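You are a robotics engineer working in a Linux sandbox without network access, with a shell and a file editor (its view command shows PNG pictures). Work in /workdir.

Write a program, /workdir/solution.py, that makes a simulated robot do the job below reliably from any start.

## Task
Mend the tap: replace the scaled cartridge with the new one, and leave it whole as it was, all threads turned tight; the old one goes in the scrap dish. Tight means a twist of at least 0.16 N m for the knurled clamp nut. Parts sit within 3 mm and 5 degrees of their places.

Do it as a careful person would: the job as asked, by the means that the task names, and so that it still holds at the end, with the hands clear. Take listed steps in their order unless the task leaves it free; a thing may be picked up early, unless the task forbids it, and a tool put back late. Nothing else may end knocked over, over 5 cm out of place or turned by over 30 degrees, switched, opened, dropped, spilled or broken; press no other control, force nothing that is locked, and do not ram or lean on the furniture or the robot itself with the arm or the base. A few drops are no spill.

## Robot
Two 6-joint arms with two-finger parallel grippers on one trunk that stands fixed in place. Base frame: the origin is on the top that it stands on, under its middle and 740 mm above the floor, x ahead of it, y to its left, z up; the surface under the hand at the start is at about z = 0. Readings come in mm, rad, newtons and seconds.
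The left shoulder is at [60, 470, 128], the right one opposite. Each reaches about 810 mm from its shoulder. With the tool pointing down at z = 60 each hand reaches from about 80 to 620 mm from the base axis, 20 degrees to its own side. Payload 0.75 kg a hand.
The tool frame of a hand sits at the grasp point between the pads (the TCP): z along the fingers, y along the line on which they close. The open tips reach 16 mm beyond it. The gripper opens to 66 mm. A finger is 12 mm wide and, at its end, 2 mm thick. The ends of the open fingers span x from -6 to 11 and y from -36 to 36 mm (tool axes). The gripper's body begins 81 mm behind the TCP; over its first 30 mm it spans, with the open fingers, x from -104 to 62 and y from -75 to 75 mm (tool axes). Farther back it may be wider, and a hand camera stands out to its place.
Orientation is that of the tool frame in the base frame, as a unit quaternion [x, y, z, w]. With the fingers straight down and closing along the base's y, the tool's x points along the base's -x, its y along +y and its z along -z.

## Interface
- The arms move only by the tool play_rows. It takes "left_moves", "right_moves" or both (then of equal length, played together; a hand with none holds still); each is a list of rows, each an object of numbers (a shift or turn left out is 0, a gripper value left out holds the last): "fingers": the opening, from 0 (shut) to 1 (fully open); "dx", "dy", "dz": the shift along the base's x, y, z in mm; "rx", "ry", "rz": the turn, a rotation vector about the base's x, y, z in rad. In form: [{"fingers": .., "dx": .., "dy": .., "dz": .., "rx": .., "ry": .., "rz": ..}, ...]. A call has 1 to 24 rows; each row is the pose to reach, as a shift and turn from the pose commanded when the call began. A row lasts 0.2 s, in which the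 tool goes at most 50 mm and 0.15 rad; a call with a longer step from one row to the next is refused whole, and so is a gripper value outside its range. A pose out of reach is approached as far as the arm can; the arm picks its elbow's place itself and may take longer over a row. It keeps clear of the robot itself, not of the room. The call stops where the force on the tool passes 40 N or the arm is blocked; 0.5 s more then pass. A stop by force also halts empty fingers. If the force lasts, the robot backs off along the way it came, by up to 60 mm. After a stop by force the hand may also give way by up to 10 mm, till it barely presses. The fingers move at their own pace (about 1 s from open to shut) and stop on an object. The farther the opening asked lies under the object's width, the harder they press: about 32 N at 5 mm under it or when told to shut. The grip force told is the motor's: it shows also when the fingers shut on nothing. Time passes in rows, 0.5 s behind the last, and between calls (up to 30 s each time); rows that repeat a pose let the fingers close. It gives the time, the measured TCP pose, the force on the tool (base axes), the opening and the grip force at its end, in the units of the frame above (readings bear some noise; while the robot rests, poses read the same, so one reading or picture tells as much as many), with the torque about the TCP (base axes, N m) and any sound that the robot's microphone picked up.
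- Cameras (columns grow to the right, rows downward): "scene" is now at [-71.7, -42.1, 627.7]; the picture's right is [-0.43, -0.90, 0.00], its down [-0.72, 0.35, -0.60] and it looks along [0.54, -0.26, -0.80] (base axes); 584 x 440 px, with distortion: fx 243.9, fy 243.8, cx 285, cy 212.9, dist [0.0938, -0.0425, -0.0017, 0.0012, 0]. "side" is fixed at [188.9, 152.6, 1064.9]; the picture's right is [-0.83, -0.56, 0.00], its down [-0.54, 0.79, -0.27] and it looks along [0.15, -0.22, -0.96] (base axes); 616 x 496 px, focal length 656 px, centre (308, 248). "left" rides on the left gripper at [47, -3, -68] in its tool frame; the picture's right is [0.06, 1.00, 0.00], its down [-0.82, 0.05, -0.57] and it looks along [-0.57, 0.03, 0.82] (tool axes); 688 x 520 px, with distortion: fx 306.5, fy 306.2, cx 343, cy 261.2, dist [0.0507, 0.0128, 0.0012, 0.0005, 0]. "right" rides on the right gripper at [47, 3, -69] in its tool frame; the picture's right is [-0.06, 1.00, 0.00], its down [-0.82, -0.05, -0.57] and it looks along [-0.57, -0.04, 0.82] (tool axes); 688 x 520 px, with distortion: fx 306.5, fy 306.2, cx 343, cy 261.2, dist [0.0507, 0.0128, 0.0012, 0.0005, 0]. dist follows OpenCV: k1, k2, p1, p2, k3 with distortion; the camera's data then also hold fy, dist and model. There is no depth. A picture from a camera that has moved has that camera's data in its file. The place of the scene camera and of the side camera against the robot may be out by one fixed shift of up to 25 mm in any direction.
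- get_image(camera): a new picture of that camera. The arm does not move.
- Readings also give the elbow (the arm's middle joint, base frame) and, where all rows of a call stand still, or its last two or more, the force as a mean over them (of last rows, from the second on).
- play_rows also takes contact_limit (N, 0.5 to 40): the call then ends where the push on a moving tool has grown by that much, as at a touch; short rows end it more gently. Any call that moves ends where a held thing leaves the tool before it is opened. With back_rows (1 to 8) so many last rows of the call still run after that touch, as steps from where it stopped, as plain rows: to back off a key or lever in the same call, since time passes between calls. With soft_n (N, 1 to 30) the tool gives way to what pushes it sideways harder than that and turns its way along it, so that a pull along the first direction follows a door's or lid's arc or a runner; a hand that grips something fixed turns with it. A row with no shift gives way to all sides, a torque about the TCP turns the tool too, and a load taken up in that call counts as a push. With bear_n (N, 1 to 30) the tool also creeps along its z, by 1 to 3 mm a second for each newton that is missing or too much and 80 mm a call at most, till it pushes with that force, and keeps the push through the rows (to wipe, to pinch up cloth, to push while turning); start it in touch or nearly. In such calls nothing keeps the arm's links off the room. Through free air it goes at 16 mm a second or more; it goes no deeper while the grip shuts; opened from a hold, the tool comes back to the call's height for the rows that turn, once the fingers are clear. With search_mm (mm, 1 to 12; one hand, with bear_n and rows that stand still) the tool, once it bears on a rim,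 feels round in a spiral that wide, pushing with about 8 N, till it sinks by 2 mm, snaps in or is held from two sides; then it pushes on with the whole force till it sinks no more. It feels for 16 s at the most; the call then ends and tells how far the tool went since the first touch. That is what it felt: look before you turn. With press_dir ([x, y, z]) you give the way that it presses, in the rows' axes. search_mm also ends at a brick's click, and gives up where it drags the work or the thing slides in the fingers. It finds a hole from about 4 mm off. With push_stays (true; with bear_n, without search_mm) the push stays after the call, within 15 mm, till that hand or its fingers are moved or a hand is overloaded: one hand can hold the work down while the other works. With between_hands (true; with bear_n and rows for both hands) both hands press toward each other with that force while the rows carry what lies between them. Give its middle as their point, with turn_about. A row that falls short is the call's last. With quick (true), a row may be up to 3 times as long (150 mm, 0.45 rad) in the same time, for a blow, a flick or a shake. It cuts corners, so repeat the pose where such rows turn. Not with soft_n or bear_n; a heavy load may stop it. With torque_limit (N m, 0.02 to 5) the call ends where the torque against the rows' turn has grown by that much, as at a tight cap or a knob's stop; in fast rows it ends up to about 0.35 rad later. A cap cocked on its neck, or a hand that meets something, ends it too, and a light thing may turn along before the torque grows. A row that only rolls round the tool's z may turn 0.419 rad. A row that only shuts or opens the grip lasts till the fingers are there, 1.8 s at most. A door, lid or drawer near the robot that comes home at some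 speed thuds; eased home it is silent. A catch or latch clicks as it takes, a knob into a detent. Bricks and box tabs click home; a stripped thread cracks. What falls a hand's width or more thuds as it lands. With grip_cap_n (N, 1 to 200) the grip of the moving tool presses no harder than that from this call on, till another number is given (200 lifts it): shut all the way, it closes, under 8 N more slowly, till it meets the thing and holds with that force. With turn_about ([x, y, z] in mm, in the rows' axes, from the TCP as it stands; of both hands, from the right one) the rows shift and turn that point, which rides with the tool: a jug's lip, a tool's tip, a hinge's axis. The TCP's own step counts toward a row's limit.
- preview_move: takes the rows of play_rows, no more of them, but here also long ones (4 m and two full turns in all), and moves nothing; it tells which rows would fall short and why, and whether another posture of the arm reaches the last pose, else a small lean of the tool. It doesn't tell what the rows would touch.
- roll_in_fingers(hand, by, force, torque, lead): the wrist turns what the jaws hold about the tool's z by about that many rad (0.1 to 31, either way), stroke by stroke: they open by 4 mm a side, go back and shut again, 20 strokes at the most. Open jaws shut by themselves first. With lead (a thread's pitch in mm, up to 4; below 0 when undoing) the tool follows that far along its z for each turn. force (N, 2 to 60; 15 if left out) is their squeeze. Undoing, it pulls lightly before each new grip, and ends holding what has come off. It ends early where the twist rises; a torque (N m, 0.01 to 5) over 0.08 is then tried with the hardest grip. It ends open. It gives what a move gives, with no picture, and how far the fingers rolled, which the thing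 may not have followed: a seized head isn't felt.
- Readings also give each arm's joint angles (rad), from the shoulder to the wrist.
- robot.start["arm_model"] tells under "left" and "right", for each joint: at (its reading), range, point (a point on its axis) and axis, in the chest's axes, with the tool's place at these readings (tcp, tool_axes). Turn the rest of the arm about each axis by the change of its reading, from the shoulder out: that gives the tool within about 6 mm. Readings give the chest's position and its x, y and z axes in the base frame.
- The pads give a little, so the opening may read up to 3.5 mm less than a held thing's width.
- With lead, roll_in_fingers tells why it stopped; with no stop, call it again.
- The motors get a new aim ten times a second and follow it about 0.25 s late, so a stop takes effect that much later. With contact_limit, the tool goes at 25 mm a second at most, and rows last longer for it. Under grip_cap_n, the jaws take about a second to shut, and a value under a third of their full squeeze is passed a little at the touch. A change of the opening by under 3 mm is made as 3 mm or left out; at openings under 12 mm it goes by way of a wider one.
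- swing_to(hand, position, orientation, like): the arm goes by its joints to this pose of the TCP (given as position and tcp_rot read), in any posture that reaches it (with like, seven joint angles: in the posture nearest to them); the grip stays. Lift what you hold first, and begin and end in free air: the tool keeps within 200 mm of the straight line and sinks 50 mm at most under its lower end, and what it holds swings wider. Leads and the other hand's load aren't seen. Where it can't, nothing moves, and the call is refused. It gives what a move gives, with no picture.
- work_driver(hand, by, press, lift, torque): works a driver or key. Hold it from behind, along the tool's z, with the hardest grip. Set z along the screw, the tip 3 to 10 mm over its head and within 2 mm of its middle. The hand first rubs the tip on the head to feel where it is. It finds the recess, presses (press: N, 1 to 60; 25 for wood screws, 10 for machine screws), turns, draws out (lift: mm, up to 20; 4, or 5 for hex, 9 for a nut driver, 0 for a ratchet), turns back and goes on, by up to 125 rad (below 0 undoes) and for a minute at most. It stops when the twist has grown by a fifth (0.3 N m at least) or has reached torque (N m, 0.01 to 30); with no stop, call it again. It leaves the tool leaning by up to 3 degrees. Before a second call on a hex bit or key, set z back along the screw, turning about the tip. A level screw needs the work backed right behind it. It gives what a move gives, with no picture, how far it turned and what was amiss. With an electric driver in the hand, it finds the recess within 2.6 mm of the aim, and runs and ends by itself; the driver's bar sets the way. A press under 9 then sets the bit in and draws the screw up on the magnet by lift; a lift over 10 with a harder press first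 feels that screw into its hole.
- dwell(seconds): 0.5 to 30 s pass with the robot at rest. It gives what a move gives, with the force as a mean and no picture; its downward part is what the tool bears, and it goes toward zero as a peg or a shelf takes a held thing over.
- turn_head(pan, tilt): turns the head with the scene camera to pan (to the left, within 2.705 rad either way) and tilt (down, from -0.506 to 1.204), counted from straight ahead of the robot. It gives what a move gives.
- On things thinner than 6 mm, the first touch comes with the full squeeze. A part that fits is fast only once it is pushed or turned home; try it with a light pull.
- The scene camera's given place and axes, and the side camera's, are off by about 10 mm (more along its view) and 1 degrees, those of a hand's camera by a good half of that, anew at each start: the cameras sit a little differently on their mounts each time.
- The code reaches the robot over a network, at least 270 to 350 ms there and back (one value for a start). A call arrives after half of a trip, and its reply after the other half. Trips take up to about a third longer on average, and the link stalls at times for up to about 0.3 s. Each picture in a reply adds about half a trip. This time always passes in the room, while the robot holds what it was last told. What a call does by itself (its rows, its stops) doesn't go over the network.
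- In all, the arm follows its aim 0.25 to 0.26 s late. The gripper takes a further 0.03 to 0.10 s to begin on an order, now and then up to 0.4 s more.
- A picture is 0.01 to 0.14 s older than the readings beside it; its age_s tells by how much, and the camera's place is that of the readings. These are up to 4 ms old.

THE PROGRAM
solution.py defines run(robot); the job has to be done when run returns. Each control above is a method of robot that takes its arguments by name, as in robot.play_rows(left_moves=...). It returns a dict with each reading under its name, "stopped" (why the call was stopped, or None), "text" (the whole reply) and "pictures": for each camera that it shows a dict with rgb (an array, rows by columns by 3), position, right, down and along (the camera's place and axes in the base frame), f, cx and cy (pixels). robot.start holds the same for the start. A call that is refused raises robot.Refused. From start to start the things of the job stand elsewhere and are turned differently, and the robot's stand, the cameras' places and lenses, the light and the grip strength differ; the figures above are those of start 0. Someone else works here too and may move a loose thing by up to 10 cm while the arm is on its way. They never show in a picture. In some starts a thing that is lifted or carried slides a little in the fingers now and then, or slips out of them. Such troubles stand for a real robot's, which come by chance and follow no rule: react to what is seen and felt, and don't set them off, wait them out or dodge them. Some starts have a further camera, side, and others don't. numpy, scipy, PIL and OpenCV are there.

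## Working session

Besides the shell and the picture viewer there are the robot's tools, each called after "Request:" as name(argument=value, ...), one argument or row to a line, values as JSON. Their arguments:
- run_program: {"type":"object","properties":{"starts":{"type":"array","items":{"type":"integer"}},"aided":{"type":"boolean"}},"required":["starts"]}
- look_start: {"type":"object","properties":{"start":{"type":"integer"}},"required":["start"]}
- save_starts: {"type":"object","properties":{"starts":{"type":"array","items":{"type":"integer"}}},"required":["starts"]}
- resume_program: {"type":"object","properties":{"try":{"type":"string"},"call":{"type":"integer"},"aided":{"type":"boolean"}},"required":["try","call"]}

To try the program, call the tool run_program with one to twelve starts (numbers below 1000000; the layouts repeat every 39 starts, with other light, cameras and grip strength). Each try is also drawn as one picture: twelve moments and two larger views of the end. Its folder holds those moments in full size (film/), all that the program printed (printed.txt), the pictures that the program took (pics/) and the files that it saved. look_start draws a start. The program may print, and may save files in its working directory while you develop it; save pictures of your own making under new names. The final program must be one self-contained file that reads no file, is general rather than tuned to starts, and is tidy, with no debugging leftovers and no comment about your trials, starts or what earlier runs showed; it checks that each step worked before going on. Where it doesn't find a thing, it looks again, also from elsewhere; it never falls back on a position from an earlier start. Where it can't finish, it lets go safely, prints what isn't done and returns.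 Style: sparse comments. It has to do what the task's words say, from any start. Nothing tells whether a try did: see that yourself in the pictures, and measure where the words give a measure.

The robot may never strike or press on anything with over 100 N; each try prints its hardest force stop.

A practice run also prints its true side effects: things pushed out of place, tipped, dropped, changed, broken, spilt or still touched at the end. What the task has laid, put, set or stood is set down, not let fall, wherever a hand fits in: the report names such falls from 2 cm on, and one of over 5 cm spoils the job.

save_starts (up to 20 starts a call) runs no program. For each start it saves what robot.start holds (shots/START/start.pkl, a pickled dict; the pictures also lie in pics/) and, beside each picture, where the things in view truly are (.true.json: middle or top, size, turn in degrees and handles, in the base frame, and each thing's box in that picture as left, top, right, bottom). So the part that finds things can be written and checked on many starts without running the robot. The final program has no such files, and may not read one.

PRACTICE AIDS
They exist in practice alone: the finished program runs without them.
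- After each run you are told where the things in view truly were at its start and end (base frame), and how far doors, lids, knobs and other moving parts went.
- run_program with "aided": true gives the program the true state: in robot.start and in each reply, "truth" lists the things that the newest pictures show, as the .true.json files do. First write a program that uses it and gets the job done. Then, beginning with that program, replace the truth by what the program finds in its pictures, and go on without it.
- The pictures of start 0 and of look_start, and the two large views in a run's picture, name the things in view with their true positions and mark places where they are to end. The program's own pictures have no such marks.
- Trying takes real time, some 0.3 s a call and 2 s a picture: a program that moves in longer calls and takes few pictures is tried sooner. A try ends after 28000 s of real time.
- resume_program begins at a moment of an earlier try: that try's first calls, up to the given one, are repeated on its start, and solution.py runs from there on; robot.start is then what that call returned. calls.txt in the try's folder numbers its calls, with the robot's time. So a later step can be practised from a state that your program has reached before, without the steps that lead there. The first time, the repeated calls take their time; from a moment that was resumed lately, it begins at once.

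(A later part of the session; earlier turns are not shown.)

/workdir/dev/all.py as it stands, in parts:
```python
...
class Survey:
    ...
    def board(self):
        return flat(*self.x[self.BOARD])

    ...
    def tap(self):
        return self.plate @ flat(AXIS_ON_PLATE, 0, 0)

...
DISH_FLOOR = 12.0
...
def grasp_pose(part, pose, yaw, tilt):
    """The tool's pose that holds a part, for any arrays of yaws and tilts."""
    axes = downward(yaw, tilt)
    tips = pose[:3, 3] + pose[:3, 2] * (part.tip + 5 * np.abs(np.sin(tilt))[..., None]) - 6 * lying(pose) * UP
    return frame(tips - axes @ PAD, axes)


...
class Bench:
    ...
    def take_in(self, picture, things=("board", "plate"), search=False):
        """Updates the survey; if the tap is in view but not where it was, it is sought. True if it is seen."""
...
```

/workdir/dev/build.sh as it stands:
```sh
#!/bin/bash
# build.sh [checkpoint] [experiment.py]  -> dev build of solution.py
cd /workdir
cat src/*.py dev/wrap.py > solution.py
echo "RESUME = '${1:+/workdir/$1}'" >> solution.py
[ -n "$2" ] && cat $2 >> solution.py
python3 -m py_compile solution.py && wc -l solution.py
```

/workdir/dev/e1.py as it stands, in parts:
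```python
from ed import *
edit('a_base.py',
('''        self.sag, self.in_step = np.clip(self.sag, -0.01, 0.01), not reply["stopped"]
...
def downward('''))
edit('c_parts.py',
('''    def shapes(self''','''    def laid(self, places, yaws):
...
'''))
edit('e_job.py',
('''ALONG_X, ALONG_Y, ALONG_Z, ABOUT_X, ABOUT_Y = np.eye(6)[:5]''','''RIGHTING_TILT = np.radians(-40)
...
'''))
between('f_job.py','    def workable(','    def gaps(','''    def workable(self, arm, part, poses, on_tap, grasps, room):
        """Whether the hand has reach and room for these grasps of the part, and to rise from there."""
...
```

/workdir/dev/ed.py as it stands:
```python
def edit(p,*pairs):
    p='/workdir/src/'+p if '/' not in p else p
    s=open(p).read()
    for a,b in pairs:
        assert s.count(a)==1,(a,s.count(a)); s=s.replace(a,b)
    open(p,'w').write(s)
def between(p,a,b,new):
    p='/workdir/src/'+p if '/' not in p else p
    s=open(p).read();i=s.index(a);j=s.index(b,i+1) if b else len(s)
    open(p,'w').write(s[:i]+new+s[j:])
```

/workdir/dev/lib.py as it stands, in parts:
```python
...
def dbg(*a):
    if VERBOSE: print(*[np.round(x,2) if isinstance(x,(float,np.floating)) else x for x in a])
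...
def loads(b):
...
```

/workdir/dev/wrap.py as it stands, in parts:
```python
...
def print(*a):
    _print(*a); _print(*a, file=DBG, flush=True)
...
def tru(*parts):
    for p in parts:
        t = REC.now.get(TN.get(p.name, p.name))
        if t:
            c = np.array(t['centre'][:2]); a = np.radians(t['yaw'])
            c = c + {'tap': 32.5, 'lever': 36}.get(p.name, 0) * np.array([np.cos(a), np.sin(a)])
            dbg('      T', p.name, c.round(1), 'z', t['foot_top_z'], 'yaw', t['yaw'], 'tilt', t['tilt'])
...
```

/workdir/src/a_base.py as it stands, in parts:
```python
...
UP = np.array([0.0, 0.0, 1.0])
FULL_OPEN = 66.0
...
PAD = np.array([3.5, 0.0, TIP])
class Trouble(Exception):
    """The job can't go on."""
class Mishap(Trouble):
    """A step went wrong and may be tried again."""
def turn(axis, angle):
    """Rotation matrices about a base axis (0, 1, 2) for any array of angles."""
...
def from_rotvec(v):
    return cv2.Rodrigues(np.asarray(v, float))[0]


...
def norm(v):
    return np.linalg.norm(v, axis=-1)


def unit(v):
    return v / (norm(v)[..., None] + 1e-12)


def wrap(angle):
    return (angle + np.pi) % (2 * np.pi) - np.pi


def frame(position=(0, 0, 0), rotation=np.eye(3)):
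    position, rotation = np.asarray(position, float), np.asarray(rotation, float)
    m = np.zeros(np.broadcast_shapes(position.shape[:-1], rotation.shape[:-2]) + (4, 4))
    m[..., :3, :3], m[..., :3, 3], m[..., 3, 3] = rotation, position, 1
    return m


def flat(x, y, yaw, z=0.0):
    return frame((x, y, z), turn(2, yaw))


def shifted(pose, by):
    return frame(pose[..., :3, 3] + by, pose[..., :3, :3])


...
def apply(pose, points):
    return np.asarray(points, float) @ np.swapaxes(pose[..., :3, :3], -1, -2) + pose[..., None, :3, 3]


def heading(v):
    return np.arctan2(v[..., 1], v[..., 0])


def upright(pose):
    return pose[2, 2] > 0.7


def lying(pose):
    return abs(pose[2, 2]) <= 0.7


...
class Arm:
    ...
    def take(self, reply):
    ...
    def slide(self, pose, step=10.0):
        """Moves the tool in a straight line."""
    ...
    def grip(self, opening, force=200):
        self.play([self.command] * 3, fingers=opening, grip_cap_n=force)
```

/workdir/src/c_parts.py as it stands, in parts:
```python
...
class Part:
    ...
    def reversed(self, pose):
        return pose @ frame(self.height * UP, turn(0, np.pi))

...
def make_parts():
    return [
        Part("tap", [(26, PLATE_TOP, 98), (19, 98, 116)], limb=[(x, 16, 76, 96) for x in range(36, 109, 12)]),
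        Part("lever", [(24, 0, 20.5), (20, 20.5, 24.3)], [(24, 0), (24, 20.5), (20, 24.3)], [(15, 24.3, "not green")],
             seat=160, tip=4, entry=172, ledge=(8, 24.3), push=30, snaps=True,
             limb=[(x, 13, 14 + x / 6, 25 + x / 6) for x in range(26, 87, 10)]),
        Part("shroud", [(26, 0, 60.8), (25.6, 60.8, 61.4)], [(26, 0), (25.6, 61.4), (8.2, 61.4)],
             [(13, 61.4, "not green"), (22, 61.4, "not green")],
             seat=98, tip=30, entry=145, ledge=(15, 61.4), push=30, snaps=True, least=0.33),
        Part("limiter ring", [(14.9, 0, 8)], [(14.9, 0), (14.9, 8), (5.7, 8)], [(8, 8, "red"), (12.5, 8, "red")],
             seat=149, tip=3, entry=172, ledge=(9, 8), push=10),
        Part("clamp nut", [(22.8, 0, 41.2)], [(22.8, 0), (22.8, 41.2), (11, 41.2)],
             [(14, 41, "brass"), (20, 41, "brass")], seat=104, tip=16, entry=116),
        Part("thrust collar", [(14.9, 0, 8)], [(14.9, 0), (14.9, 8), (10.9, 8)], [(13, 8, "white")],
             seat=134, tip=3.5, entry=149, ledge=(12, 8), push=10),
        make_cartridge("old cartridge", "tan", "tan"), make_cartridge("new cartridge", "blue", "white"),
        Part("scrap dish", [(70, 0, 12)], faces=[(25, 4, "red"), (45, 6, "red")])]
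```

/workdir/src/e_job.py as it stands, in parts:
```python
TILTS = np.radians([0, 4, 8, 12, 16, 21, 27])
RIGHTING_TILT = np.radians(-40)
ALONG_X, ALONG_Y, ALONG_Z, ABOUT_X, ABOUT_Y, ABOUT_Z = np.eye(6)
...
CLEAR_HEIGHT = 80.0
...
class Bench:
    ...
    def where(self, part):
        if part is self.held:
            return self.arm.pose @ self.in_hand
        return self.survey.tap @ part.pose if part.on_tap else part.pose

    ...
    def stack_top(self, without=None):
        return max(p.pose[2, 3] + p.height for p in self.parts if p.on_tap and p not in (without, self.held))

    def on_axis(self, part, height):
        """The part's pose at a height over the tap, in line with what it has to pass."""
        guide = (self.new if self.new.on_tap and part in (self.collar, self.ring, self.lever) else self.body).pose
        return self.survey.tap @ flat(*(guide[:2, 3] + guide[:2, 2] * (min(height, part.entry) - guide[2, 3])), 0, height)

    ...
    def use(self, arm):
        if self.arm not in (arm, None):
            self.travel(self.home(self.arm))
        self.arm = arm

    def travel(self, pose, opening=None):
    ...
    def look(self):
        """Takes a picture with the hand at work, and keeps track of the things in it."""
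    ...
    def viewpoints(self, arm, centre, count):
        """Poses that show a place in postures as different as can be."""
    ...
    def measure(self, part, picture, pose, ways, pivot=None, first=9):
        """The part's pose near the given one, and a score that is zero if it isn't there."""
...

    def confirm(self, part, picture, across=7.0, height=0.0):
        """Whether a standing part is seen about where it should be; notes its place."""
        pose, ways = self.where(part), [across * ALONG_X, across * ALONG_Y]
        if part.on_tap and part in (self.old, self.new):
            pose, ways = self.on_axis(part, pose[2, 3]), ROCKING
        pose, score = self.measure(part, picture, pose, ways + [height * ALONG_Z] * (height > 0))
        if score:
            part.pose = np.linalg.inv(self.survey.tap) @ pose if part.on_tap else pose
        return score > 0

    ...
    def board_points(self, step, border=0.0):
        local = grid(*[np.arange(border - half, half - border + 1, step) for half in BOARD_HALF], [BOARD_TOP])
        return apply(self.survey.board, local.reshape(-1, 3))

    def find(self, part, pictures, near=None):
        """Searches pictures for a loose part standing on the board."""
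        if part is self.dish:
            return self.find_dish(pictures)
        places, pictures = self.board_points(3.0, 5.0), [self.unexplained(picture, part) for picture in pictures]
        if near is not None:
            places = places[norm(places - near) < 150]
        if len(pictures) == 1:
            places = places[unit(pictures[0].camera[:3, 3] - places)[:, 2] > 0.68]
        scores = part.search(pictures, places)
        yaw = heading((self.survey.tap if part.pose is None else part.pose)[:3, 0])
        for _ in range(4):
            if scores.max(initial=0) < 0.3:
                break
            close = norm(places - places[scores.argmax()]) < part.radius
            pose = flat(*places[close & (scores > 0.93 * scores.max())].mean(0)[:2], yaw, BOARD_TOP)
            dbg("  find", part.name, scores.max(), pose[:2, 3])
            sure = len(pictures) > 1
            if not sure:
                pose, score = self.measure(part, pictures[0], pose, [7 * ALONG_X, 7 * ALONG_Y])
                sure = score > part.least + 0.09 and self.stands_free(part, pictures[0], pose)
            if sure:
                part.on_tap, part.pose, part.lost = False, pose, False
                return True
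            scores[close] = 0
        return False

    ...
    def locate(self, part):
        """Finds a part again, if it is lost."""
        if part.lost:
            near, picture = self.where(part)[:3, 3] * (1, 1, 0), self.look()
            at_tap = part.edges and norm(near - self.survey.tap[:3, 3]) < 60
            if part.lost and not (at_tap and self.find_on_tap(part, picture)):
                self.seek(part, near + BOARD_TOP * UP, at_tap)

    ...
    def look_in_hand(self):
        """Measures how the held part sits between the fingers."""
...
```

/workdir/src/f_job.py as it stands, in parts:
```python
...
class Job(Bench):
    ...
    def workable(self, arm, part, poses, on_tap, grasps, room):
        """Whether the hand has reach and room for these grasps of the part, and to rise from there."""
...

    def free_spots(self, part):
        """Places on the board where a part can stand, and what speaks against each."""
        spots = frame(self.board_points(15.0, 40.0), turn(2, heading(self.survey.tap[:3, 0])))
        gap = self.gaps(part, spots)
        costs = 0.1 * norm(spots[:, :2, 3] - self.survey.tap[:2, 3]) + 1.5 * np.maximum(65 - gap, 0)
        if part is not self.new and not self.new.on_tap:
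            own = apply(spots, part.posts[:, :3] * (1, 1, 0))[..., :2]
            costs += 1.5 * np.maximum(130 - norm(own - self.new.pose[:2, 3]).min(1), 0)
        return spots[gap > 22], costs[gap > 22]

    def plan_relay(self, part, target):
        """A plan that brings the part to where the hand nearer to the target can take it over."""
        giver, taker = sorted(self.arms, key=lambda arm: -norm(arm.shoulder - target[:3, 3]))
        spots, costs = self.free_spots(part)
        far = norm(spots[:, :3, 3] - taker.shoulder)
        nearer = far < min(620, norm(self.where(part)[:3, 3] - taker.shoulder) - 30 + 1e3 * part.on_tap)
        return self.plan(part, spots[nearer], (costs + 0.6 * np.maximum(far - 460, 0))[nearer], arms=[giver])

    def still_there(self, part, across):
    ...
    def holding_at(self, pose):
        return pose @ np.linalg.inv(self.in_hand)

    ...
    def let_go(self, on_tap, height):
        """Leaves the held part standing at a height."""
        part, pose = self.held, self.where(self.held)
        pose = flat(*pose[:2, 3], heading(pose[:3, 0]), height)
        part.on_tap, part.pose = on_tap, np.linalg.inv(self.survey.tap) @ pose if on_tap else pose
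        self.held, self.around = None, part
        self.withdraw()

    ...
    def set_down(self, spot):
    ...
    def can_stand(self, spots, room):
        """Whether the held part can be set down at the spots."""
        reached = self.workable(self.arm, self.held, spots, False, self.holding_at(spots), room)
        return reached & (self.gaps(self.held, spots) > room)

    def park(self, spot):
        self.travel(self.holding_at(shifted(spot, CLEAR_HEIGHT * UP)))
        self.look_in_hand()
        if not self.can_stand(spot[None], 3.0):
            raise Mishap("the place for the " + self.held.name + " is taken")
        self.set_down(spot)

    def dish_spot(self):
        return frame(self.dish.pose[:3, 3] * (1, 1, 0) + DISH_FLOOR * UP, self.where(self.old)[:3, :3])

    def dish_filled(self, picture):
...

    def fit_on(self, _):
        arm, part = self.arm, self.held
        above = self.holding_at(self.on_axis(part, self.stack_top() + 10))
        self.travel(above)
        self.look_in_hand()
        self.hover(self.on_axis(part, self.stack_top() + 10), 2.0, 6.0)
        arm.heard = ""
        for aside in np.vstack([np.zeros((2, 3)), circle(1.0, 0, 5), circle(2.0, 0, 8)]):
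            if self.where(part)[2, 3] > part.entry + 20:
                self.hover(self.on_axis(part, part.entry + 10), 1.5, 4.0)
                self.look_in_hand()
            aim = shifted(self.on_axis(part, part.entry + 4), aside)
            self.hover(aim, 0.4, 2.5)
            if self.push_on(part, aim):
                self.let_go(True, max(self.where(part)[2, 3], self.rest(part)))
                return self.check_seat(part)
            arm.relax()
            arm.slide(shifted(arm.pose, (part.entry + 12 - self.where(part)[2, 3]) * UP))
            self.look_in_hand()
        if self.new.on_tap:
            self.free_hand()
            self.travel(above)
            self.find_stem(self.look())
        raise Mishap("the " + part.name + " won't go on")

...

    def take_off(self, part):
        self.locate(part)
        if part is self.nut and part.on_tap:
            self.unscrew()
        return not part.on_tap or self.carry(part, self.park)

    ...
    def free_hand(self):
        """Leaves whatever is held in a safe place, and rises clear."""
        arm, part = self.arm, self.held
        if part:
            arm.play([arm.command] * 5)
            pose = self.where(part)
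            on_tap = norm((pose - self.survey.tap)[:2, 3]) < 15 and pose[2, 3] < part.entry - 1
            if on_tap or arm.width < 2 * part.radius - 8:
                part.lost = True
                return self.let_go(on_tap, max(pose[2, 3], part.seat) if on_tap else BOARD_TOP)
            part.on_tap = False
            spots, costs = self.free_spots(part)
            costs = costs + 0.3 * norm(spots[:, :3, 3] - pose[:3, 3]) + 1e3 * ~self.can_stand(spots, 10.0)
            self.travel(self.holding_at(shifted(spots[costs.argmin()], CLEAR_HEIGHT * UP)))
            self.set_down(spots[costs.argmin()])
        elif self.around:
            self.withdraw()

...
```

```bash
cd /workdir/dev; cat > e2.py <<'E'
from ed import *
edit('c_parts.py',
('''[(26, 0), (25.6, 61.4), (8.2, 61.4)]''','''[(24, 0), (26, 0), (25.6, 61.4), (8.2, 61.4)]'''),
('''[(22.8, 0), (22.8, 41.2), (11, 41.2)]''','''[(19, 0), (22.8, 0), (22.8, 41.2), (11, 41.2)]'''))
edit('e_job.py',
('''        pose, ways = self.where(part), [across * ALONG_X, across * ALONG_Y]
''','''        pose = self.where(part)
        ways = [across * ALONG_X, across * ALONG_Y] + [0.15 * ABOUT_Z] * int(lying(pose))
'''),
('''                pose, score = self.measure(part, pictures[0], pose, [7 * ALONG_X, 7 * ALONG_Y])
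''','''                pose, score = self.measure_anyhow(part, pictures[0], pose)
'''),
('''    def confirm(''','''    def measure_anyhow(self, part, picture, pose):
        """The same for a part that may have fallen over."""
        ways = [8 * ALONG_X, 8 * ALONG_Y]
        found = [self.measure(part, picture, pose, ways)]
        if part.height > 1.5 * part.radius:
            found.append(self.measure(part, picture, part.reversed(pose), ways))
            found += [self.measure(part, picture, laid, ways + [0.3 * ABOUT_Z], pose[:3, 3], 7)
                      for laid in part.laid(pose[:3, 3], ALL_ROUND)]
        return max(found, key=lambda result: result[1] + 0.03 * upright(result[0]))

    def confirm('''),
('''RIGHTING_TILT =''','''ALL_ROUND = np.radians(np.arange(0, 360, 30))
RIGHTING_TILT ='''))
edit('f_job.py',
('''    def free_spots(self, part):''','''    def free_spots(self, part, step=15.0):'''),
('''self.board_points(15.0, 40.0)''','''self.board_points(step, 40.0)'''),
('''    def plan_relay(''','''    def any_spots(self, part):
        """The same with the part turned any way or, as a last resort, on its side."""
        spots, costs = self.free_spots(part, 25.0)
        places, yaws = spots[:, None, :3, 3], heading(self.survey.tap[:3, 0]) + ALL_ROUND
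        poses = np.concatenate([frame(places, turn(2, yaws)), part.laid(places, yaws)], 1)
        return poses.reshape(-1, 4, 4), np.ravel(costs[:, None] + np.r_[40 * np.abs(wrap(ALL_ROUND)), np.full(len(yaws), 1e3)])

    def plan_righting(self, part):
        """A plan that stands a fallen part up, or lays it so that it can be stood up next."""
        spots, costs = self.any_spots(part)
        laid = part.laid(np.zeros(3), 0.0)
        grasps = spots @ np.linalg.inv(laid) @ grasp_pose(part, laid, 0.0, RIGHTING_TILT)
        useful = np.any([self.workable(arm, part, spots, False, grasps, 13.0) for arm in self.arms] + [upright(spots)], 0)
        return self.plan(part, spots[useful], costs[useful], room=10.0)

    def plan_relay('''),
('''        pose = flat(*pose[:2, 3], heading(pose[:3, 0]), height)
''','''        pose = frame((*pose[:2, 3], height), turn(2, heading(pose[:3, 0])) if upright(pose) else pose[:3, :3])
'''),
('''    def fit_on(self, _):
        arm, part = self.arm, self.held
        above = self.holding_at(self.on_axis(part, self.stack_top() + 10))
        self.travel(above)
        self.look_in_hand()
''','''    def check_hold(self, seat):
        """Makes sure that the part, as it is held now, can be put on its seat."""
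        part, tips = self.held, apply(np.linalg.inv(self.in_hand), [PAD])[0]
        if tips[2] > part.tip + 10 or not self.workable(self.arm, part, seat, True, self.holding_at(seat)[None], 1.0):
            raise Mishap("the " + part.name + " has slid in the fingers")

    def fit_on(self, seat):
        arm, part = self.arm, self.held
        self.check_hold(seat)
        above = self.holding_at(self.on_axis(part, self.stack_top() + 10))
        self.travel(above)
        self.look_in_hand()
        self.check_hold(seat)
'''),
('''    def take_off(self, part):
        self.locate(part)
''','''    def tell_ends(self, part):
        """Looks along a lying part, to make sure which end is its top."""
        pose, lead = part.pose, 0.0
        self.use(min(self.arms, key=lambda arm: norm(arm.shoulder - pose[:3, 3])))
        views = self.viewpoints(self.arm, pose[:3, 3], 12)
        for view in sorted(views, key=lambda view: -abs(unit((view - pose)[:3, 3]) @ pose[:3, 2]))[:2]:
            self.travel(view, FULL_OPEN)
            picture = self.look()
            scores = [self.measure(part, picture, way, [4 * ALONG_X, 4 * ALONG_Y, 0.15 * ABOUT_Z])[1]
                      for way in (pose, part.reversed(pose))]
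            lead += scores[0] - scores[1]
        part.pose = pose if lead >= 0 else part.reversed(pose)

    def stand_up(self, part):
        """Finds a part if it is lost, and stands it up if it has fallen over."""
        self.locate(part)
        if lying(part.pose):
            self.tell_ends(part)
        for _ in range(4):
            if upright(part.pose):
                return
            plan = self.plan_righting(part)
            if not plan:
                break
            dbg(" plan", part.name, "righting", plan[0].side, np.degrees(plan[1:3]), plan[3][:3, 3], plan[3][:3, 2])
            self.take(part, *plan[:3])
            self.park(plan[3])
        raise Trouble("the " + part.name + " has fallen over and can't be stood up")

    def take_off(self, part):
        self.stand_up(part)
'''),
('''        self.locate(part)
        return norm(''','''        self.stand_up(part)
        return norm('''),
('''        self.locate(part)
        if part is not self.nut:''','''        self.stand_up(part)
        if part is not self.nut:'''),
('''            spots, costs = self.free_spots(part)
            costs = costs + 0.3 * norm(spots[:, :3, 3] - pose[:3, 3]) + 1e3 * ~self.can_stand(spots, 10.0)
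            self.travel(self.holding_at(shifted(spots[costs.argmin()], CLEAR_HEIGHT * UP)))
            self.set_down(spots[costs.argmin()])
''','''            spots, costs = self.any_spots(part)
            spot = spots[np.argmin(costs + 0.3 * norm(spots[:, :3, 3] - pose[:3, 3]) + 1e4 * ~self.can_stand(spots, 10.0))]
            self.travel(self.holding_at(shifted(spot, CLEAR_HEIGHT * UP)))
            with suppress(Mishap):
                self.look_in_hand()
            self.set_down(spot)
'''),
('''        return frame(self.dish.pose[:3, 3] * (1, 1, 0) + DISH_FLOOR * UP, self.where(self.old)[:3, :3])
''','''        return flat(*self.dish.pose[:2, 3], heading(self.where(self.old)[:3, 0]), DISH_FLOOR)
'''))
edit('a_base.py',('return pose[2, 2] > 0.7','return pose[..., 2, 2] > 0.7'))
E
python3 e2.py; python3 t12.py 0 3 28 5 20 | cut -c1-150
cat > t18.py <<'E'
from lib import *
# how often can a fallen part be righted?
rng=np.random.default_rng(0)
for f in glob.glob('/workdir/runs/027*/ck07*.pkl'):
    res=[]
    for k in range(10):
        j=loads(open(f,'rb').read())[0];part=[j.nut,j.shroud,j.new][k%3]
        spots,_=j.free_spots(part);spots=spots[norm(spots[:,:2,3]-j.survey.tap[:2,3])<220];s=spots[rng.integers(len(spots))]
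        part.pose=part.laid(s[:3,3],rng.uniform(0,6.3)) if k<9 else part.reversed(s);o='';t=time.time()
        for _ in range(4):
            if upright(part.pose): break
            p=j.plan_righting(part)
            if not p: o+='X';break
            part.pose=p[3];o+='U' if upright(p[3]) else 'L'
        res.append(f'{part.name[:3]}:{o}({time.time()-t:.0f})')
    print(f.split('/')[3],*res)
E
python3 t18.py
```

```text
0 top 353 room 9.1 (take off the lever) rows 798 []
3 top 356 room 8.4 (put the old cartridge in the scrap dish) rows 885 []
28 top 329 room 9.0 (take off the thrust collar) rows 927 []
5 top 353 room 8.7 (put the old cartridge in the scrap dish) rows 817 []
20 top 357 room 8.4 (put the old cartridge in the scrap dish) rows 1030 []
027_start103 cla:LU(0) shr:LU(0) new:X(0) cla:LU(0) shr:X(0) new:LU(0) cla:LU(0) shr:LU(0) new:LU(0) cla:X(0)
027_start112 cla:U(0) shr:LU(0) new:LU(0) cla:LU(0) shr:LU(0) new:X(0) cla:LU(0) shr:LU(0) new:X(0) cla:X(0)
027_start47 cla:LU(0) shr:LU(0) new:LU(0) cla:LU(0) shr:LU(0) new:X(0) cla:LU(0) shr:LU(0) new:LU(0) cla:LU(0)
027_start47 cla:LU(0) shr:LU(0) new:LU(0) cla:LU(0) shr:U(0) new:LU(0) cla:U(0) shr:LU(0) new:LU(0) cla:LU(0)
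027_start111 cla:LU(0) shr:U(0) new:X(0) cla:U(0) shr:LU(0) new:LU(0) cla:LU(0) shr:LU(0) new:U(0) cla:X(0)
027_start62 cla:LU(0) shr:LU(0) new:X(0) cla:LU(0) shr:LU(0) new:X(0) cla:LU(0) shr:LU(0) new:LU(0) cla:X(0)
```

```bash
cd /workdir/dev; python3 - <<'E'
from ed import *
edit('f_job.py',('''        return self.plan(part, spots[useful], costs[useful], room=10.0)
''','''        plan = partial(self.plan, part, spots[useful], costs[useful])
        return plan() or plan(room=4.0)
'''))
E
python3 t18.py; ls ../runs/027_start103/ck*; cat > x20.py <<'E'
def topple(job, part):
    arm, yaw, tilt, spot = job.plan(part, *job.free_spots(part))
    job.take(part, arm, yaw, tilt)
    spots, costs = job.any_spots(part)
    keep = upright(spots); spots, costs = spots[keep], costs[keep]
    y = job.in_hand[1, :3]
    spots = shifted(spots @ frame(rotation=from_rotvec(-y * 1.05)), 50 * UP)
    good = job.can_stand(spots, 12.0)
    dbg('topple', good.sum())
    spot = spots[np.argmin(costs + 1e4 * ~good + 0.5 * norm(spots[:, :3, 3] - job.survey.board[:3, 3]))]
    job.travel(job.holding_at(shifted(spot, 70 * UP)))
    arm.slide(job.holding_at(spot))
    arm.grip(66)
    arm.slide(shifted(arm.pose, 70 * UP))
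    job.held = None; part.pose = flat(*spot[:2, 3], 0, 8); part.lost = True
    for v in job.viewpoints(arm, spot[:3, 3] * (1, 1, 0), 5):
        job.travel(v); job.take_in(job.picture(arm)); tru(part)
    return True
def _steps2(job):
    out = []
    for part in (job.nut, job.shroud, job.new):
        out += [('topple', partial(topple, job, part)), ('right', lambda part=part: job.stand_up(part) or True)]
    return [None] * 0 + out
def _steps(job):
    return [('x', None)] * 7 + _steps2(job)
E
./build.sh $(cd ..; ls runs/027_start103/ck07*) dev/x20.py
```

```text
027_start103 cla:LU(0) shr:LU(0) new:X(0) cla:LU(0) shr:X(0) new:LU(0) cla:LU(0) shr:LU(0) new:LU(0) cla:X(0)
027_start112 cla:U(0) shr:LU(0) new:LU(0) cla:LU(0) shr:LU(0) new:LU(0) cla:LU(0) shr:LU(0) new:X(0) cla:X(0)
027_start47 cla:LU(0) shr:LU(0) new:LU(0) cla:LU(0) shr:LU(0) new:X(0) cla:LU(0) shr:LU(0) new:LU(0) cla:LU(0)
027_start47 cla:LU(0) shr:LU(0) new:LU(0) cla:LU(0) shr:U(0) new:LU(0) cla:U(0) shr:LU(0) new:LU(0) cla:LU(0)
027_start111 cla:LU(0) shr:U(0) new:X(0) cla:U(0) shr:LU(0) new:LU(0) cla:LU(0) shr:LU(0) new:U(0) cla:X(0)
027_start62 cla:LU(0) shr:LU(0) new:X(0) cla:LU(0) shr:LU(0) new:X(0) cla:LU(0) shr:LU(0) new:LU(0) cla:X(0)
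../runs/027_start103/ck00_0.pkl
../runs/027_start103/ck01_39.pkl
../runs/027_start103/ck02_62.pkl
../runs/027_start103/ck03_86.pkl
../runs/027_start103/ck04_113.pkl
../runs/027_start103/ck05_183.pkl
../runs/027_start103/ck06_206.pkl
../runs/027_start103/ck07_232.pkl
../runs/027_start103/ck08_267.pkl
../runs/027_start103/ck09_298.pkl
../runs/027_start103/ck10_395.pkl
../runs/027_start103/ck11_429.pkl
../runs/027_start103/ck12_465.pkl
../runs/027_start103/ck13_518.pkl
1827 solution.py
```

Request:
resume_program(
  try="027_start103",
  call=232,
  aided=true,
)

```text
start 103: the program ran to its end; ended at 1034 s after 251 calls; force stops 0; side effects: none; picture: runs/028_start103/film.png
truly, at the start (base frame, mm): mixer tap body middle [317.0, 15.0, 62.0], turned -42.0 degrees; new cartridge middle [426.0, -189.0, 45.0], turned -174.0 degrees; chrome shroud middle [341.0, -7.0, 129.0], turned -42.0 degrees; tap lever middle [314.0, 17.0, 179.0], turned -42.0 degrees; scrap dish top [274.0, -221.0, 12.0], turned -90.0 degrees; scrap dish middle [274.0, -221.0, 19.0], turned -90.0 degrees; green work board middle [355.0, 29.0, 4.0], turned -90.0 degrees; leaflet middle [644.0, -20.0, 133.0], turned -90.0 degrees; peg middle [225.0, -500.0, 8.0], turned -100.0 degrees; peg tray middle [340.0, -510.0, 15.0], turned -90.0 degrees
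truly, at the end (base frame, mm): mixer tap body middle [317.0, 14.0, 62.0], turned -42.0 degrees; new cartridge middle [359.0, 326.0, 45.0], turned 107.0 degrees; thrust collar middle [470.0, -76.0, 12.0], turned 13.0 degrees; heat limiter ring middle [458.0, 251.0, 12.0], turned -42.0 degrees; knurled clamp nut middle [282.0, 326.0, 29.0], turned 4.0 degrees; chrome shroud middle [236.0, 180.0, 39.0], turned 85.0 degrees; tap lever middle [369.0, 186.0, 27.0], turned -42.0 degrees; scaled cartridge middle [274.0, -219.0, 49.0], turned -42.0 degrees; scrap dish top [274.0, -221.0, 12.0], turned -90.0 degrees; blue pyjama top middle [360.0, 492.0, 36.0], its own corners (two of the hem, then the upper outer ends) [[355.0, 571.0, 5.0], [364.0, 499.0, 5.0], [261.0, 442.0, 5.0], [436.0, 546.0, 5.0]], the middle of its top edge [338.0, 408.0, 9.0], 20% lying open; washing tub middle [350.0, 495.0, 42.0], turned 180.0 degrees; green work board middle [356.0, 29.0, 4.0], turned -90.0 degrees; peg tray middle [340.0, -510.0, 15.0], turned -90.0 degrees; peg middle [225.0, -500.0, 8.0], turned -100.0 degrees; scrap dish middle [274.0, -221.0, 19.0], turned -90.0 degrees; leaflet middle [644.0, -20.0, 133.0], turned -90.0 degrees
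Trying again: the place for the shroud is taken
real 863 cpu 75 calls 251 pics 72 t 1033
```

```bash
cd /workdir; grep -v -e settle -e drive -e " look " runs/028_start103/dbg.txt | awk '/measure/{for(i=1;i<=NF;i++) if($i=="outline") o=$(i+1); if(o<0.45) next} {print}' | cut -c1-170 | head -150
```

```text
 232 p0   == 7 topple t 439 real 0
 234 p1      measure clamp nut outline 0.64 colour 1.0 [-0.08 -0.1   0.  ] tilt [0. 0.] spin 0.0 at [229.01 -90.69   8.  ]
 234 p1         T clamp nut [230. -90.] z [8.0, 49.0] yaw 159.0 tilt 0
 237 p2      measure clamp nut outline 0.58 colour 1.0 [ 0.23 -0.13  0.  ] tilt [0. 0.] spin 0.0 at [229.23 -90.82   8.  ]
 237 p2         T clamp nut [230. -90.] z [8.0, 49.0] yaw 159.0 tilt 0
 238 p2      grip 45.0 29.9
 240 p3      measure clamp nut outline 0.57 colour 1.0 [-0.65 -0.34  0.62] tilt [0.19 0.73] spin 0.0 at [228.02 -92.53  83.93]
 240 p3      measure clamp nut outline 0.57 colour 1.0 [ 0.   -0.01  0.  ] tilt [0.19 0.73] spin 0.0 at [228.02 -92.54  83.93]
 240 p3      measure clamp nut outline 0.57 colour 1.0 [0. 0. 0.] tilt [0.19 0.73] spin 0.0 at [228.02 -92.53  83.93]
 240 p3      in hand [ 3.85  0.1  33.  ] [ 0.68 -0.48] width 45.0
 240 p3         T clamp nut [229. -91.] z [83.0, 125.0] yaw 159.0 tilt 1
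 240 p3   topple 12
 246 p4         T clamp nut [460.  44.] z [-1.0, 63.0] yaw -174.0 tilt 90
 248 p5         T clamp nut [460.  44.] z [-1.0, 63.0] yaw -174.0 tilt 90
 250 p6         T clamp nut [460.  44.] z [-1.0, 63.0] yaw -174.0 tilt 90
 253 p7         T clamp nut [460.  44.] z [-1.0, 63.0] yaw -174.0 tilt 90
 255 p8         T clamp nut [460.  44.] z [-1.0, 63.0] yaw -174.0 tilt 90
 255 p8   == 8 right t 492 real 74
 256 p9     find clamp nut 0.87 [430.95  50.25]
 256 p9      measure clamp nut outline 0.46 colour 0.84 [11.16 -1.6   0.  ] tilt [13.07 55.78] spin 0.0 at [442.11  28.04  30.8 ]
 256 p9      measure clamp nut outline 0.47 colour 0.66 [20.55 -2.45  0.  ] tilt [-13.03 -55.8 ] spin 0.0 at [451.5  68.4  30.8]
 256 p9     find clamp nut 0.43 [409.74  53.76]
 256 p9     find clamp nut 0.42 [427.27  28.49]
 256 p9     find clamp nut 0.38 [430.28  76.76]
 260 p10    find clamp nut 0.91 [448.23  71.28]
 260 p10    find clamp nut 0.85 [456.82  38.92]
 260 p10     measure clamp nut outline 0.47 colour 0.68 [9.2  2.01 0.  ] tilt [0. 0.] spin 0.0 at [466.02  40.94   8.  ]
 260 p10     measure clamp nut outline 0.47 colour 0.98 [11.32  0.17  0.  ] tilt [ 0. -0.] spin 0.0 at [468.14  39.09  49.2 ]
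 260 p10     measure clamp nut outline 0.48 colour 0.8 [ 8.22 -2.93  0.  ] tilt [57.3   0.23] spin 0.0 at [444.44  35.99  30.8 ]
 260 p10     measure clamp nut outline 0.45 colour 0.82 [13.05  0.09  0.  ] tilt [19.05 54.04] spin 0.0 at [459.57  21.18  30.8 ]
 260 p10     measure clamp nut outline 0.59 colour 1.0 [6.23 3.37 0.  ] tilt [-4.15 57.15] spin 0.0 at [463.06  21.69  30.8 ]
 260 p10     measure clamp nut outline 0.59 colour 1.0 [-4.02  0.52  0.  ] tilt [-4.22 57.14] spin 0.0 at [463.11  21.6   30.8 ]
 260 p10     measure clamp nut outline 0.46 colour 1.0 [ 3.62 -6.79  0.  ] tilt [-29.92  48.86] spin 0.0 at [478.28  21.83  30.8 ]
 260 p10     measure clamp nut outline 0.45 colour 1.0 [6.34 2.5  0.  ] tilt [-57.12  -4.45] spin 0.0 at [483.76  41.43  30.8 ]
 260 p10     measure clamp nut outline 0.66 colour 1.0 [-7.23  5.22  0.  ] tilt [  4.09 -57.15] spin 0.0 at [459.89  61.98  30.8 ]
 260 p10     measure clamp nut outline 0.67 colour 1.0 [2.97 2.56 0.  ] tilt [  5.05 -57.07] spin 0.0 at [459.8   62.08  30.8 ]
 260 p10     measure clamp nut outline 0.67 colour 1.0 [13.23  5.26  0.  ] tilt [  5.31 -57.05] spin 0.0 at [459.75  62.02  30.8 ]
 260 p10     measure clamp nut outline 0.5 colour 0.85 [18.11 13.15  0.  ] tilt [ 25.04 -51.54] spin 0.0 at [457.1   62.37  30.8 ]
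 260 p10     free 571 565.37 1.0
 260 p10    find clamp nut 0.91 [448.23  71.28]
 260 p10    find clamp nut 0.85 [456.82  38.92]
 260 p10     measure clamp nut outline 0.47 colour 0.68 [9.16 1.86 0.  ] tilt [0. 0.] spin 0.0 at [465.98  40.78   8.  ]
 260 p10     measure clamp nut outline 0.45 colour 0.87 [5.52 0.91 0.  ] tilt [-0. -0.] spin 0.0 at [462.34  39.83  49.2 ]
 260 p10     measure clamp nut outline 0.48 colour 0.8 [ 8.22 -2.93  0.  ] tilt [57.3   0.23] spin 0.0 at [444.44  35.99  30.8 ]
 260 p10     measure clamp nut outline 0.45 colour 0.82 [13.05  0.09  0.  ] tilt [19.05 54.04] spin 0.0 at [459.57  21.18  30.8 ]
 260 p10     measure clamp nut outline 0.59 colour 1.0 [6.23 3.37 0.  ] tilt [-4.15 57.15] spin 0.0 at [463.06  21.69  30.8 ]
 260 p10     measure clamp nut outline 0.59 colour 1.0 [-4.02  0.52  0.  ] tilt [-4.22 57.14] spin 0.0 at [463.11  21.6   30.8 ]
 260 p10     measure clamp nut outline 0.46 colour 1.0 [ 3.62 -6.79  0.  ] tilt [-29.92  48.86] spin 0.0 at [478.28  21.83  30.8 ]
 260 p10     measure clamp nut outline 0.45 colour 1.0 [6.34 2.5  0.  ] tilt [-57.12  -4.45] spin 0.0 at [483.76  41.43  30.8 ]
 260 p10     measure clamp nut outline 0.66 colour 1.0 [-7.23  5.22  0.  ] tilt [  4.09 -57.15] spin 0.0 at [459.89  61.98  30.8 ]
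 260 p10     measure clamp nut outline 0.67 colour 1.0 [2.97 2.56 0.  ] tilt [  5.05 -57.07] spin 0.0 at [459.8   62.08  30.8 ]
 260 p10     measure clamp nut outline 0.67 colour 1.0 [13.23  5.26  0.  ] tilt [  5.31 -57.05] spin 0.0 at [459.75  62.02  30.8 ]
 260 p10     measure clamp nut outline 0.5 colour 0.85 [18.11 13.15  0.  ] tilt [ 25.04 -51.54] spin 0.0 at [457.1   62.37  30.8 ]
 260 p10     free 571 565.37 1.0
 262 p11     measure clamp nut outline 0.65 colour 1.0 [-0.09 -1.    0.  ] tilt [  3.41 -57.19] spin 0.0 at [459.66  61.02  30.8 ]
 262 p11     measure clamp nut outline 0.59 colour 1.0 [-1.07  0.24  0.  ] tilt [-4.02 57.15] spin 0.0 at [462.5   21.24  30.8 ]
 264 p12     measure clamp nut outline 0.65 colour 1.0 [-0.86 -0.62  0.  ] tilt [  5.46 -57.03] spin 0.0 at [458.89  61.4   30.8 ]
 264 p12     measure clamp nut outline 0.56 colour 1.0 [-1.62  0.47  0.  ] tilt [-2.99 57.22] spin 0.0 at [461.95  21.47  30.8 ]
 264 p12   plan clamp nut righting left [-84.69  17.19] [279.06 274.25  30.8 ] [-0.98  0.2   0.  ]
 266 p13     measure clamp nut outline 0.64 colour 0.94 [-1.39  0.51  0.  ] tilt [  5.7  -57.01] spin 0.0 at [458.36  62.53  30.8 ]
 266 p13        T clamp nut [460.  44.] z [-1.0, 63.0] yaw -174.0 tilt 90
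 269 p14     measure clamp nut outline 0.58 colour 1.0 [-0.2  0.   0. ] tilt [  6.22 -56.96] spin 0.0 at [458.17  62.53  30.8 ]
 269 p14        T clamp nut [460.  44.] z [-1.0, 63.0] yaw -174.0 tilt 90
 270 p14     grip 45.0 30.1
 272 p15     measure clamp nut outline 0.63 colour 1.0 [-0.32  0.54  0.91] tilt [  6.51 -56.92] spin 0.0 at [458.05  64.95 104.79]
 272 p15     measure clamp nut outline 0.63 colour 1.0 [ 0.07 -0.08 -0.06] tilt [  6.5  -56.91] spin 0.0 at [458.13  64.86 104.73]
 272 p15     measure clamp nut outline 0.63 colour 1.0 [ 0.01 -0.09 -0.08] tilt [  6.5  -56.91] spin 0.0 at [458.06  64.86 104.71]
 272 p15     in hand [19.48 -0.28  4.79] [-54.67   1.02] width 45.0
 272 p15        T clamp nut [460.  46.] z [71.0, 136.0] yaw -175.0 tilt 91
 274 p16     measure clamp nut outline 0.64 colour 1.0 [-0.08  0.   -0.13] tilt [-56.05  11.82] spin 0.0 at [278.54 272.85 114.99]
 274 p16     measure clamp nut outline 0.66 colour 1.0 [-0.18 -0.03  0.29] tilt [-56.02  11.8 ] spin 0.0 at [278.36 272.81 115.29]
 274 p16     measure clamp nut outline 0.66 colour 1.0 [0. 0. 0.] tilt [-56.02  11.8 ] spin 0.0 at [278.36 272.81 115.29]
 274 p16     in hand [19.19 -0.19  4.7 ] [-54.29   1.02] width 45.0
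 274 p16        T clamp nut [256. 277.] z [81.0, 146.0] yaw 77.0 tilt 91
 280 p16     down at [280.56 276.1   27.92]
 284 p17     measure clamp nut outline 0.65 colour 1.0 [-1.06 -0.7   0.  ] tilt [-55.77  13.12] spin 0.0 at [279.51 275.4   30.8 ]
 284 p17        T clamp nut [257. 280.] z [-1.0, 64.0] yaw 77.0 tilt 90
 284 p17   plan clamp nut righting left [346.76   0.  ] [279.44 274.52  30.8 ] [-0.98  0.2   0.  ]
 287 p18     measure clamp nut outline 0.61 colour 1.0 [-0.08  0.54  0.  ] tilt [-55.84  12.81] spin 0.0 at [279.42 275.94  30.8 ]
 287 p18        T clamp nut [257. 280.] z [-1.0, 64.0] yaw 77.0 tilt 90
 290 p19     measure clamp nut outline 0.59 colour 0.82 [-0.08  0.67  0.  ] tilt [-55.84  12.84] spin 0.0 at [279.34 276.6   30.8 ]
 290 p19        T clamp nut [257. 280.] z [-1.0, 64.0] yaw 77.0 tilt 90
 291 p19     grip 43.7 30.2
 293 p20     measure clamp nut outline 0.59 colour 0.92 [-0.09  0.2  -0.43] tilt [-55.85  12.77] spin 0.0 at [278.05 277.55 109.81]
 293 p20     measure clamp nut outline 0.6 colour 0.92 [ 0.02 -0.06 -0.26] tilt [-55.85  12.77] spin 0.0 at [278.07 277.49 109.55]
 293 p20     measure clamp nut outline 0.6 colour 0.92 [ 0.02 -0.   -0.23] tilt [-55.85  12.77] spin 0.0 at [278.08 277.54 109.58]
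 293 p20     in hand [-12.53   0.17  11.93] [57.29 -0.2 ] width 43.7
 293 p20        T clamp nut [256. 281.] z [77.0, 143.0] yaw 78.0 tilt 89
 295 p21     measure clamp nut outline 0.6 colour 0.92 [0.01 0.04 0.11] tilt [-56.15  11.38] spin 0.0 at [279.94 274.48 112.7 ]
 295 p21     measure clamp nut outline 0.6 colour 0.92 [-0.06 -0.15 -0.2 ] tilt [-56.15  11.39] spin 0.0 at [279.88 274.33 112.5 ]
 295 p21     measure clamp nut outline 0.6 colour 0.92 [-0.03  0.   -0.24] tilt [-56.15  11.38] spin 0.0 at [279.91 274.48 112.46]
 295 p21     in hand [-12.53   0.22  11.82] [57.29 -0.2 ] width 43.7
 295 p21        T clamp nut [258. 277.] z [80.0, 145.0] yaw 79.0 tilt 90
 300 p21     down at [280.22 274.54  30.6 ]
 304 p22     measure clamp nut outline 0.61 colour 1.0 [-0.14 -0.48  0.  ] tilt [-56.06  11.84] spin 0.0 at [280.08 274.06  30.8 ]
 304 p22        T clamp nut [258. 277.] z [-2.0, 63.0] yaw 79.0 tilt 89
 304 p22   plan clamp nut righting left [168.08 -40.  ] [284.82 328.6    8.  ] [0. 0. 1.]
 307 p23     measure clamp nut outline 0.63 colour 1.0 [1.14 0.32 0.  ] tilt [-56.15  11.39] spin 0.0 at [281.21 274.38  30.8 ]
 307 p23        T clamp nut [258. 277.] z [-2.0, 63.0] yaw 79.0 tilt 89
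 309 p24     measure clamp nut outline 0.63 colour 1.0 [0.36 0.16 0.  ] tilt [-56.11  11.6 ] spin 0.0 at [281.57 274.54  30.8 ]
 309 p24        T clamp nut [258. 277.] z [-2.0, 63.0] yaw 79.0 tilt 89
 312 p24     grip 43.7 29.5
 314 p25     measure clamp nut outline 0.67 colour 1.0 [-0.45  0.08  0.08] tilt [-56.27  10.78] spin 0.0 at [281.11 277.81 110.42]
 314 p25     measure clamp nut outline 0.69 colour 1.0 [-0.26  0.12 -0.12] tilt [-56.26  10.78] spin 0.0 at [280.85 277.93 110.3 ]
 314 p25     measure clamp nut outline 0.69 colour 1.0 [-0.28  0.06 -0.09] tilt [-56.26  10.78] spin 0.0 at [280.83 277.87 110.33]
 314 p25     in hand [21.8   0.01 22.89] [-44.36   0.36] width 43.7
 314 p25        T clamp nut [258. 281.] z [77.0, 143.0] yaw 80.0 tilt 89
 317 p26     measure clamp nut outline 0.64 colour 0.92 [ 0.32  0.26 -0.25] tilt [0.35 0.22] spin 0.0 at [284.86 325.7   85.91]
 317 p26     measure clamp nut outline 0.68 colour 0.84 [ 0.11 -0.01  0.2 ] tilt [-0.16 -0.33] spin 0.0 at [284.97 325.69  86.11]
 317 p26     measure clamp nut outline 0.68 colour 0.84 [0.01 0.01 0.  ] tilt [-0.16 -0.33] spin 0.0 at [284.98 325.7   86.11]
 317 p26     in hand [21.54 -0.14 23.29] [-43.89   0.36] width 43.7
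 317 p26        T clamp nut [282. 325.] z [86.0, 128.0] yaw 3.0 tilt 1
 322 p26     down at [285.08 327.64   7.75]
 326 p27     measure clamp nut outline 0.67 colour 1.0 [-0.81 -1.42  0.  ] tilt [0. 0.] spin 0.0 at [284.28 326.22   8.  ]
 326 p27        T clamp nut [282. 326.] z [8.0, 49.0] yaw 4.0 tilt 0
 326 p27  == 9 topple t 659 real 319
 329 p28     measure shroud outline 0.49 colour 1.0 [ 0.34 -0.02  0.  ] tilt [0. 0.] spin 0.0 at [231.21 178.75   8.  ]
 329 p28        T shroud [230. 178.] z [8.0, 69.0] yaw -42.0 tilt 0
 332 p29     measure shroud outline 0.5 colour 1.0 [0.23 0.14 0.  ] tilt [0. 0.] spin 0.0 at [231.44 178.89   8.  ]
 332 p29        T shroud [230. 178.] z [8.0, 69.0] yaw -42.0 tilt 0
 334 p29     grip 50.7 29.5
 336 p30     measure shroud outline 0.6 colour 1.0 [ 0.09  0.24 -0.14] tilt [-0.04 -0.46] spin 0.0 at [230.63 179.9   84.68]
 336 p30     measure shroud outline 0.6 colour 1.0 [ 0.06 -0.06  0.06] tilt [-0.12 -0.33] spin 0.0 at [230.69 179.84  84.75]
 336 p30     measure shroud outline 0.6 colour 1.0 [ 0.02 -0.03 -0.02] tilt [-0.07 -0.41] spin 0.0 at [230.65 179.87  84.66]
 336 p30     in hand [ 3.74  0.2  47.06] [-0.03 -0.23] width 50.7
 336 p30        T shroud [229. 179.] z [85.0, 146.0] yaw -42.0 tilt 0
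 336 p30  topple 67
 342 p31        T shroud [458. 126.] z [-1.0, 70.0] yaw 180.0 tilt 90
 344 p32        T shroud [458. 126.] z [-1.0, 70.0] yaw 180.0 tilt 90
 346 p33        T shroud [458. 126.] z [-1.0, 70.0] yaw 180.0 tilt 90
 349 p34        T shroud [458. 126.] z [-1.0, 70.0] yaw 180.0 tilt 90
 351 p35        T shroud [458. 126.] z [-1.0, 70.0] yaw 180.0 tilt 90
 351 p35  == 10 right t 716 real 396
 352 p36    find shroud 0.8 [426.18 104.74]
 352 p36     measure shroud outline 0.46 colour 0.29 [13.95  8.99  0.  ] tilt [-30.99  48.19] spin 0.0 at [455.33  87.4   34.  ]
 352 p36     measure shroud outline 0.46 colour 0.3 [ 2.84 -2.16  0.  ] tilt [-30.79  48.32] spin 0.0 at [455.34  87.38  34.  ]
 352 p36     measure shroud outline 0.45 colour 0.77 [-5.53  2.82  0.  ] tilt [ 31.69 -47.74] spin 0.0 at [420.64 137.96  34.  ]
 352 p36     measure shroud outline 0.45 colour 0.77 [9.67 6.92 0.  ] tilt [ 31.71 -47.72] spin 0.0 at [420.64 137.98  34.  ]
 352 p36     measure shroud outline 0.45 colour 0.78 [20.71 18.01  0.  ] tilt [ 31.82 -47.65] spin 0.0 at [420.56 137.94  34.  ]
 352 p36     free 416 223.21 1.0
 352 p36    find shroud 0.62 [458.44   3.  ]
 352 p36    find shroud 0.61 [460.45  38.18]
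 352 p36    find shroud 0.61 [460.26 -35.32]
 352 p36     measure shroud outline 0.46 colour 0.41 [-9.55  8.89  0.  ] tilt [  0.36 -57.29] spin 0.0 at [465.91  -0.11  34.  ]
 352 p36     measure shroud outline 0.46 colour 0.39 [6.77 4.63 0.  ] tilt [ -1.19 -57.28] spin 0.0 at [467.03  -0.29  34.  ]
 354 p37    find shroud 0.83 [455.43 126.06]
 354 p37     measure shroud outline 0.56 colour 0.99 [19.46 -6.48  0.  ] tilt [ 0.95 57.29] spin 0.0 at [459.69  93.26  34.  ]
 354 p37     measure shroud outline 0.56 colour 0.99 [ 4.28 -2.4   0.  ] tilt [ 0.86 57.29] spin 0.0 at [459.71  93.26  34.  ]
 354 p37     measure shroud outline 0.53 colour 0.92 [-9.97 -6.5   0.  ] tilt [-1.64 57.27] spin 0.0 at [460.66  93.24  34.  ]
 354 p37     measure shroud outline 0.57 colour 0.91 [-10.04   2.19   0.  ] tilt [ -0.91 -57.29] spin 0.0 at [460.59 154.58  34.  ]
```

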